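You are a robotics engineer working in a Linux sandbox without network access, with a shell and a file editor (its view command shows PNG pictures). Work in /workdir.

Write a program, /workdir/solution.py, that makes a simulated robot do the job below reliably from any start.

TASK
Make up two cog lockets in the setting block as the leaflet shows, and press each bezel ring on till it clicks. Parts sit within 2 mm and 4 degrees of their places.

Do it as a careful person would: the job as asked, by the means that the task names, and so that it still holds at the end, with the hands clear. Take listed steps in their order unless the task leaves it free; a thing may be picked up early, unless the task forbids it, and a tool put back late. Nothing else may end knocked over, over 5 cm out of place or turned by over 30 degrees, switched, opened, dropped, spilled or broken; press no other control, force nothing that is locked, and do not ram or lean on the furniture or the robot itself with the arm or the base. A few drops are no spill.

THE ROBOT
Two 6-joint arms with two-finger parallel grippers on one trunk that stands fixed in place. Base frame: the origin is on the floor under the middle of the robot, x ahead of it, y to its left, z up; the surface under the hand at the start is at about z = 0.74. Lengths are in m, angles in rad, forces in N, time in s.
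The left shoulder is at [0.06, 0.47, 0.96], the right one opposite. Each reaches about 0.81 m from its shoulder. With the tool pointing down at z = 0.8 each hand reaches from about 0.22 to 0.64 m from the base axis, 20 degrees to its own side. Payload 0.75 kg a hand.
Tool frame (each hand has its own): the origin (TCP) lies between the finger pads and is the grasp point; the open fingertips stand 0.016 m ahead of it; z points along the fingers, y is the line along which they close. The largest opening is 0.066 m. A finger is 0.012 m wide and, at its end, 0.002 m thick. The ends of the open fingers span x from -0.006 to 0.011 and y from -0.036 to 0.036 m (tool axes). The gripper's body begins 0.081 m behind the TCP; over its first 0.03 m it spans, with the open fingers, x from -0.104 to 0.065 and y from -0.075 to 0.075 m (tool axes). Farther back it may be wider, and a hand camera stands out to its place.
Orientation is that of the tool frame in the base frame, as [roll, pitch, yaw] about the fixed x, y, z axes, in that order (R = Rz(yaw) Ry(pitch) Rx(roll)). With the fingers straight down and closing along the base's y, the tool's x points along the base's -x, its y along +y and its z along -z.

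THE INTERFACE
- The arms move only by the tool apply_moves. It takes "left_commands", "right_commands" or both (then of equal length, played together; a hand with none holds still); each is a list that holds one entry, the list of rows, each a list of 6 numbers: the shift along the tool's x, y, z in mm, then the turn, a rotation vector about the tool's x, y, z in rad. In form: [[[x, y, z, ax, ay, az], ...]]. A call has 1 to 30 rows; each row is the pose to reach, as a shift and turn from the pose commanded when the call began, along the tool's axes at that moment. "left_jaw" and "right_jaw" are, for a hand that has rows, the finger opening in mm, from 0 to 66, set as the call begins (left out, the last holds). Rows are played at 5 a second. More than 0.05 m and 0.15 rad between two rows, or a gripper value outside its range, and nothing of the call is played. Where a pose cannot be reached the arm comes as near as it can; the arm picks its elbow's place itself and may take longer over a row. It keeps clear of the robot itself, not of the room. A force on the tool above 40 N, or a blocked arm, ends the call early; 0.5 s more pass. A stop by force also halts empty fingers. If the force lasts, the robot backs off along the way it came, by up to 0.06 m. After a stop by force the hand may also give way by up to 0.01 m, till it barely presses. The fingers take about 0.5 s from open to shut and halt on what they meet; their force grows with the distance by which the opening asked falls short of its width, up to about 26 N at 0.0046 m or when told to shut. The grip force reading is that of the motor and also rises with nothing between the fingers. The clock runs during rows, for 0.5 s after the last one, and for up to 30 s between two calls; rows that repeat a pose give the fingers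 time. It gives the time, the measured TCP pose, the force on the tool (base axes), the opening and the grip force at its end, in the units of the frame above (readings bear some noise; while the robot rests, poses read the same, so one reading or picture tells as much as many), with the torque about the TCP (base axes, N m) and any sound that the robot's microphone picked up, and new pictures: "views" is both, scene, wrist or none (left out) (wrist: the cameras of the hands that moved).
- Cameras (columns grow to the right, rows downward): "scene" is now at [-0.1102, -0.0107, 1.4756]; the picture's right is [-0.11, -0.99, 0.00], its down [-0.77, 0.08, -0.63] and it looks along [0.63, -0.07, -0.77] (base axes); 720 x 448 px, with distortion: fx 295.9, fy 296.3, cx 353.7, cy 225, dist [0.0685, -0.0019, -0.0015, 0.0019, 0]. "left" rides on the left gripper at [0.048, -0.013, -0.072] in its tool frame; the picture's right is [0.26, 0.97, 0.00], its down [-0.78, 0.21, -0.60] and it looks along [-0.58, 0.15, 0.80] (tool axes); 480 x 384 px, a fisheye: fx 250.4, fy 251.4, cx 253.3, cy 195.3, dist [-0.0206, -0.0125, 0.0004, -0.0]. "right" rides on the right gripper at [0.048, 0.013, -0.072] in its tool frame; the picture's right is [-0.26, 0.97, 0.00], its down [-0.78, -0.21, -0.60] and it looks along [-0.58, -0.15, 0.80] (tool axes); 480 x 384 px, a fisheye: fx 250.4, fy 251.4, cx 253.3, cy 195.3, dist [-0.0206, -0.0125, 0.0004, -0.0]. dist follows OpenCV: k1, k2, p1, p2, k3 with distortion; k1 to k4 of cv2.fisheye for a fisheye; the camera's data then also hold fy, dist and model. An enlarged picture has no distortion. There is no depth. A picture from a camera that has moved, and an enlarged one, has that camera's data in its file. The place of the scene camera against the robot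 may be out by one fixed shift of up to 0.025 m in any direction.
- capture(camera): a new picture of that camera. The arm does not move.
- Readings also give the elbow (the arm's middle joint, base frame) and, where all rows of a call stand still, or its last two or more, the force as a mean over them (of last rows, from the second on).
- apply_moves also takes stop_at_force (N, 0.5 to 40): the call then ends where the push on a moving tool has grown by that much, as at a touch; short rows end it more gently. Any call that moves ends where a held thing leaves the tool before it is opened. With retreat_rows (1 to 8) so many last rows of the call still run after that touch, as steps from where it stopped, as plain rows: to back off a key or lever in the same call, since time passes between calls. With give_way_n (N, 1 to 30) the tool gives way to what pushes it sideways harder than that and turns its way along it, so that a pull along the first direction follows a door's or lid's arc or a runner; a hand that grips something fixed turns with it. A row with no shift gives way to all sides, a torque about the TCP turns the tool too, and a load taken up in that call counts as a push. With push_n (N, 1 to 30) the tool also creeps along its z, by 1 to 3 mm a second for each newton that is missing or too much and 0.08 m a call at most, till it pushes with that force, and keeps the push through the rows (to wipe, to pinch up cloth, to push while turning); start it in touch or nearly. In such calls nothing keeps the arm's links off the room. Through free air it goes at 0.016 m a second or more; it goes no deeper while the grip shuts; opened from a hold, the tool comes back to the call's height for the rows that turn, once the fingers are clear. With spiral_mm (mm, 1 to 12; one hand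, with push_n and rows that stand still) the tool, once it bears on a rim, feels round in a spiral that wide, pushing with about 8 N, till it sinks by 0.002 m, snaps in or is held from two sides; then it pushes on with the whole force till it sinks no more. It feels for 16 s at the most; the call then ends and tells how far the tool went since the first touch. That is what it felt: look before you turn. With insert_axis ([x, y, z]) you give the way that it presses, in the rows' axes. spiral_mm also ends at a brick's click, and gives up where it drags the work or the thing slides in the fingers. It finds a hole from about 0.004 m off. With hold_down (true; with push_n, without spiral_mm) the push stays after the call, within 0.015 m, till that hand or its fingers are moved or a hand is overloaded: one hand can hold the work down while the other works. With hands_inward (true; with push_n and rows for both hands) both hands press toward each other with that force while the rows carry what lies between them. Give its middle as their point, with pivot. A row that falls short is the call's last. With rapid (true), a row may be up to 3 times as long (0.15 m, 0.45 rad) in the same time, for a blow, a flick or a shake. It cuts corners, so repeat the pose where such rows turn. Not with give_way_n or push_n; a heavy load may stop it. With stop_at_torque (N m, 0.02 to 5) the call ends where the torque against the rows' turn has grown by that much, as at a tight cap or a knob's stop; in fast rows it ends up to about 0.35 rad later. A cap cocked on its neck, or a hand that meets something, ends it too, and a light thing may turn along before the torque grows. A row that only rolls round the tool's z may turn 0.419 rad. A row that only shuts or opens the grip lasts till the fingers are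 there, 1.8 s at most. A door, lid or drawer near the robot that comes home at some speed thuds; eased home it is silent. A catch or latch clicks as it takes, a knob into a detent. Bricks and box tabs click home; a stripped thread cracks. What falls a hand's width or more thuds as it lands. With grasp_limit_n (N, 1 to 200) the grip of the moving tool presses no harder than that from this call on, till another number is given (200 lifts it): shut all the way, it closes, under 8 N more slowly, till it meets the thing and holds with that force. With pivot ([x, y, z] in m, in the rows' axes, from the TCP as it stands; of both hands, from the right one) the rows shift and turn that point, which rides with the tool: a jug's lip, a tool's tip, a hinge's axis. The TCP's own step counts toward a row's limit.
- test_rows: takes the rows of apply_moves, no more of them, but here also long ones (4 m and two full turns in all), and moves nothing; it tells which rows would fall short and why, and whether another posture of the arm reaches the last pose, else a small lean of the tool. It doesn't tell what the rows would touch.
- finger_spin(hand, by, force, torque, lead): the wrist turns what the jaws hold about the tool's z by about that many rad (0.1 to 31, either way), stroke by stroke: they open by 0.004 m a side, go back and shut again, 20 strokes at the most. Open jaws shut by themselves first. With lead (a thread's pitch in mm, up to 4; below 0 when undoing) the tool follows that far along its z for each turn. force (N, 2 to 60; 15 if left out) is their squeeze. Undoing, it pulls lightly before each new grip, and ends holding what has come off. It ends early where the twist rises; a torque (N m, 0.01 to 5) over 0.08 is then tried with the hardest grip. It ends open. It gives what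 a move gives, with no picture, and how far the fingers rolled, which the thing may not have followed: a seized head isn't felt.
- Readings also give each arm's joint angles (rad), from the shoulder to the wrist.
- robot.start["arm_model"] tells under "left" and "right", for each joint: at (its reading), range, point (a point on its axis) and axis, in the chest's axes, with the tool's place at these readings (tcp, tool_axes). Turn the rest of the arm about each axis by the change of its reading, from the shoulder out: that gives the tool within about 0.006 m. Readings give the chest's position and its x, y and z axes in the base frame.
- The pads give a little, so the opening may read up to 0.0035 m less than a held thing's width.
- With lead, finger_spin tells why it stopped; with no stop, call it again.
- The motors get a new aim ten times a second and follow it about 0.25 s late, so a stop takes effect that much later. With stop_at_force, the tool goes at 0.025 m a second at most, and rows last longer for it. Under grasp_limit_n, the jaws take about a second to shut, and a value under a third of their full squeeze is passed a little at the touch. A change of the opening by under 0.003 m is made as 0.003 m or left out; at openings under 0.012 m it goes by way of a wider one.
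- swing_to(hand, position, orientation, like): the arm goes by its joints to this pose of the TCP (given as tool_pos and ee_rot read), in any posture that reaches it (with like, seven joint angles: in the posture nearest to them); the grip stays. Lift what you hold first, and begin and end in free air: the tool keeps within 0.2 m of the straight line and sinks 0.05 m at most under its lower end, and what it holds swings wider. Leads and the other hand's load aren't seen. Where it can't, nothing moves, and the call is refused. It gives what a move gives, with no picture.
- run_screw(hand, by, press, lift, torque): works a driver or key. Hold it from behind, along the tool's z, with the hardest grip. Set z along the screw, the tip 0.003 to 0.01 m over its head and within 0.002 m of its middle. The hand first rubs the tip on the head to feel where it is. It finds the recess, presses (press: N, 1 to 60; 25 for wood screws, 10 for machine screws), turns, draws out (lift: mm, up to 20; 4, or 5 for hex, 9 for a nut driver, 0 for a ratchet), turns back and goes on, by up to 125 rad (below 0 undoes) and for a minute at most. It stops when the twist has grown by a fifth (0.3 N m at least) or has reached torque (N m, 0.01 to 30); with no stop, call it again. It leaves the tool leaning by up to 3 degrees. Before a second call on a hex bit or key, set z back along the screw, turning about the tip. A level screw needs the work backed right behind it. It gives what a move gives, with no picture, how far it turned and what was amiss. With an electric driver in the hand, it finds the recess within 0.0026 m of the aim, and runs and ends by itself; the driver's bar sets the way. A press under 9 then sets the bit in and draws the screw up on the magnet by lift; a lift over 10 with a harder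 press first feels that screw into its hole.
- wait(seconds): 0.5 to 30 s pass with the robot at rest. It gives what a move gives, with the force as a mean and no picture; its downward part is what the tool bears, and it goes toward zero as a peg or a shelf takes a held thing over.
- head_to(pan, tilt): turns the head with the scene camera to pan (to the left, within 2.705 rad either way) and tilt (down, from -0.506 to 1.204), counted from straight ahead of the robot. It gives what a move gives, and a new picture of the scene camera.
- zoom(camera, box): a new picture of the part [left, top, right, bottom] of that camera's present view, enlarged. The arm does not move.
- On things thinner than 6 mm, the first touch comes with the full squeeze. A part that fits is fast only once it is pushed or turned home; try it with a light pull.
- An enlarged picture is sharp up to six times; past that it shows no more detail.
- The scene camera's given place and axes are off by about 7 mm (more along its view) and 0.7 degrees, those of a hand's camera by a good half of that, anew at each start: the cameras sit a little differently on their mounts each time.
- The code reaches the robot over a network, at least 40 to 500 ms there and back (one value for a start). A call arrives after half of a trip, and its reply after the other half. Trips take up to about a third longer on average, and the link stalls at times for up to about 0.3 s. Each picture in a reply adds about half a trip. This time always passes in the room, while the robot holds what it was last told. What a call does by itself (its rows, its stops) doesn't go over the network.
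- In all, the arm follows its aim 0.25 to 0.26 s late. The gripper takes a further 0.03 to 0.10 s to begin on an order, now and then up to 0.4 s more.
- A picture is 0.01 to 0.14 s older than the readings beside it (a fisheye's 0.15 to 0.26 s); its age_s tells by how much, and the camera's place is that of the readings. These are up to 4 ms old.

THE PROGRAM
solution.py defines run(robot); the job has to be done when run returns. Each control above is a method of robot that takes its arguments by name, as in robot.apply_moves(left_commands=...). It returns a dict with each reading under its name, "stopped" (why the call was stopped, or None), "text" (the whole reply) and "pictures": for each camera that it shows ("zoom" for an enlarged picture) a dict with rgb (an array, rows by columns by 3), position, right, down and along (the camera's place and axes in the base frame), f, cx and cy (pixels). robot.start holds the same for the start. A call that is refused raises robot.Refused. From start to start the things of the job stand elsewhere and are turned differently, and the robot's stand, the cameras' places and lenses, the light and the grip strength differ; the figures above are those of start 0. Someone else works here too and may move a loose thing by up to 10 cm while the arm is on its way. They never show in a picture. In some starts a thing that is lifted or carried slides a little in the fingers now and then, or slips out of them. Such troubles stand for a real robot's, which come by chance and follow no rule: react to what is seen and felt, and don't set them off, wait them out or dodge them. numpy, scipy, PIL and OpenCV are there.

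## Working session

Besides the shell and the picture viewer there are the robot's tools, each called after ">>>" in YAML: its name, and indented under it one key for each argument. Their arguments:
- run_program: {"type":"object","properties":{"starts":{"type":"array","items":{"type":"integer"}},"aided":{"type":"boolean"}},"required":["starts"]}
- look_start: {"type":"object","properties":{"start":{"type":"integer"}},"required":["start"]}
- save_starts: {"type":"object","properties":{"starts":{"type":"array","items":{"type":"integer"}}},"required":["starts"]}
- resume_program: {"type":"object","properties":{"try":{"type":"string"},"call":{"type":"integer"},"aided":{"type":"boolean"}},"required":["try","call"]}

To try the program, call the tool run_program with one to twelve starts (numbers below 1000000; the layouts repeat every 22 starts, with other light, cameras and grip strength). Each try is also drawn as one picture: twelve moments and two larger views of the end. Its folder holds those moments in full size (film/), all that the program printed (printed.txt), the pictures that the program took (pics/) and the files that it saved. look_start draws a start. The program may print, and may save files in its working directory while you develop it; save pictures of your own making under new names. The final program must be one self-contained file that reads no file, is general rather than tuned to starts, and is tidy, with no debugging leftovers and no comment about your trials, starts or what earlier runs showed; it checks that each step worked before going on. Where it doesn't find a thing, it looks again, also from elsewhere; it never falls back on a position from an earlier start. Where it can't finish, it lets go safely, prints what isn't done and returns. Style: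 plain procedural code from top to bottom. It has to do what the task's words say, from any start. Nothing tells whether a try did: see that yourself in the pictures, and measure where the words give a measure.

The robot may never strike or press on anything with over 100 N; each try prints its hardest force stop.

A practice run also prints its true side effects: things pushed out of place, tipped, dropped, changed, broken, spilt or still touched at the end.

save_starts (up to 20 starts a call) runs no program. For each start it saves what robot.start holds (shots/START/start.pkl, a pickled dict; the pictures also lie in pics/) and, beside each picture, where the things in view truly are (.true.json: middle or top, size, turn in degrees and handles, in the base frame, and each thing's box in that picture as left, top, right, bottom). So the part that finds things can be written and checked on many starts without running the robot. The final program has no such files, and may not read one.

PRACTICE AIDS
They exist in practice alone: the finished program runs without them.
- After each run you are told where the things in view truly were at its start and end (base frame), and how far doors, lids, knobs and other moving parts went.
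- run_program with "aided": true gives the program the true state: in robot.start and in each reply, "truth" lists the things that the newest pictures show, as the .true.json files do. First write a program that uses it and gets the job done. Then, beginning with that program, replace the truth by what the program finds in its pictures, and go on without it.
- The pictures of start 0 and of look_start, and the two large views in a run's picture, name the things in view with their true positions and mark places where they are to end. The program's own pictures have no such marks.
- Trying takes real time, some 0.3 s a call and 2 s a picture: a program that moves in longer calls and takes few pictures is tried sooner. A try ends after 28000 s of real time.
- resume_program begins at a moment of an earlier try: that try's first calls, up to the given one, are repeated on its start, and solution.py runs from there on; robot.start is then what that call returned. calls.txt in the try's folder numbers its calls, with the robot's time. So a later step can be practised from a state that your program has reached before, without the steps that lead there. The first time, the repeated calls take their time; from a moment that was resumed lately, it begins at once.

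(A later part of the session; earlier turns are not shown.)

View /tmp/z18.png

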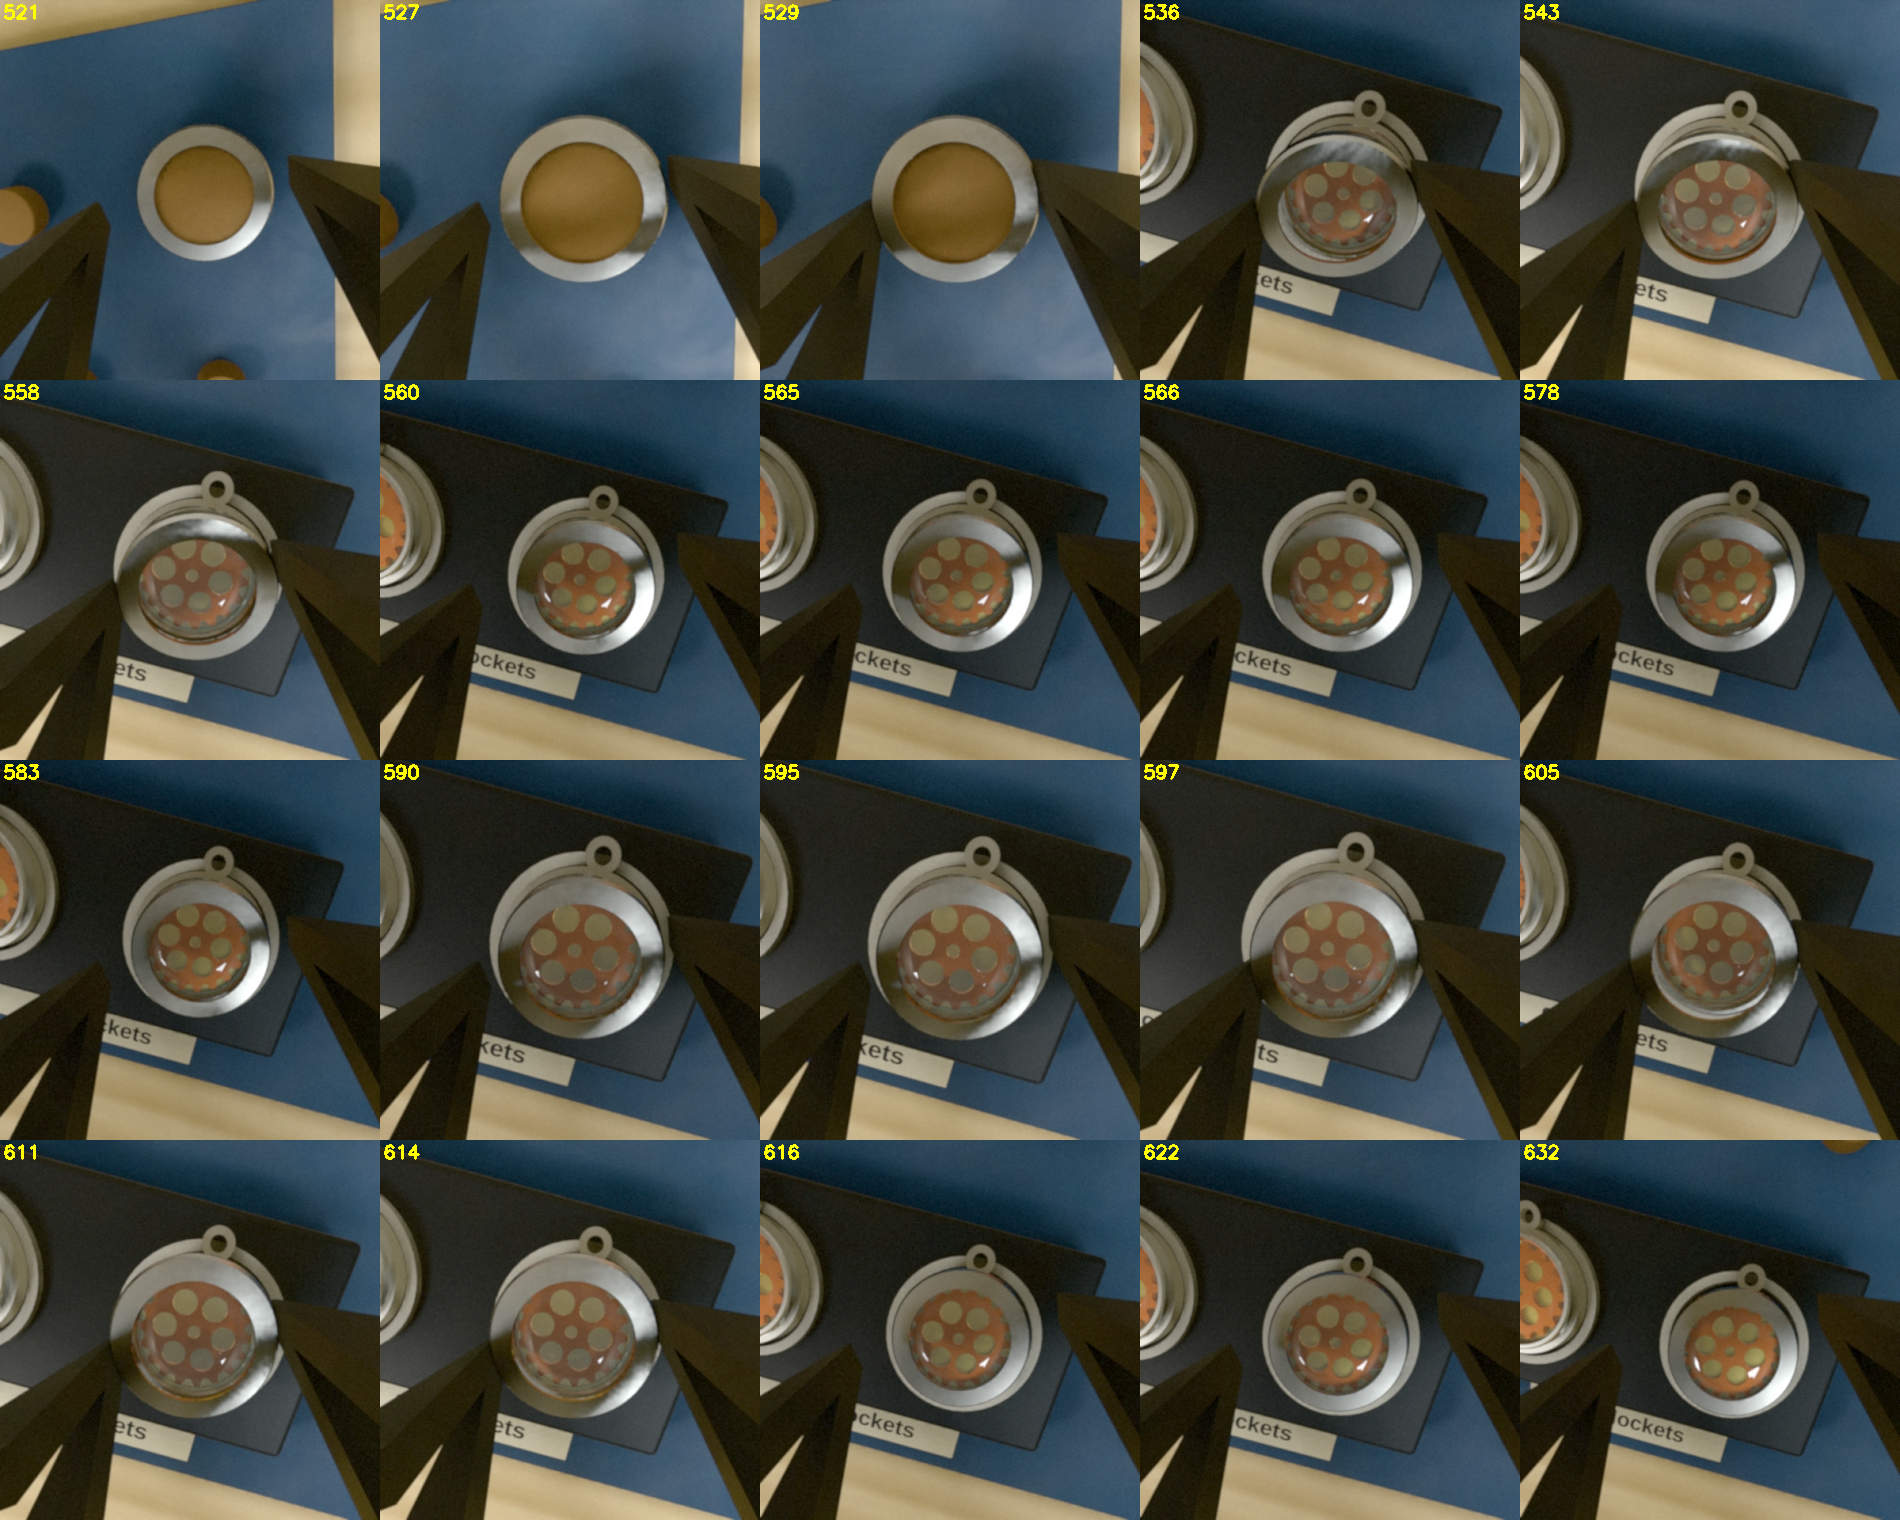

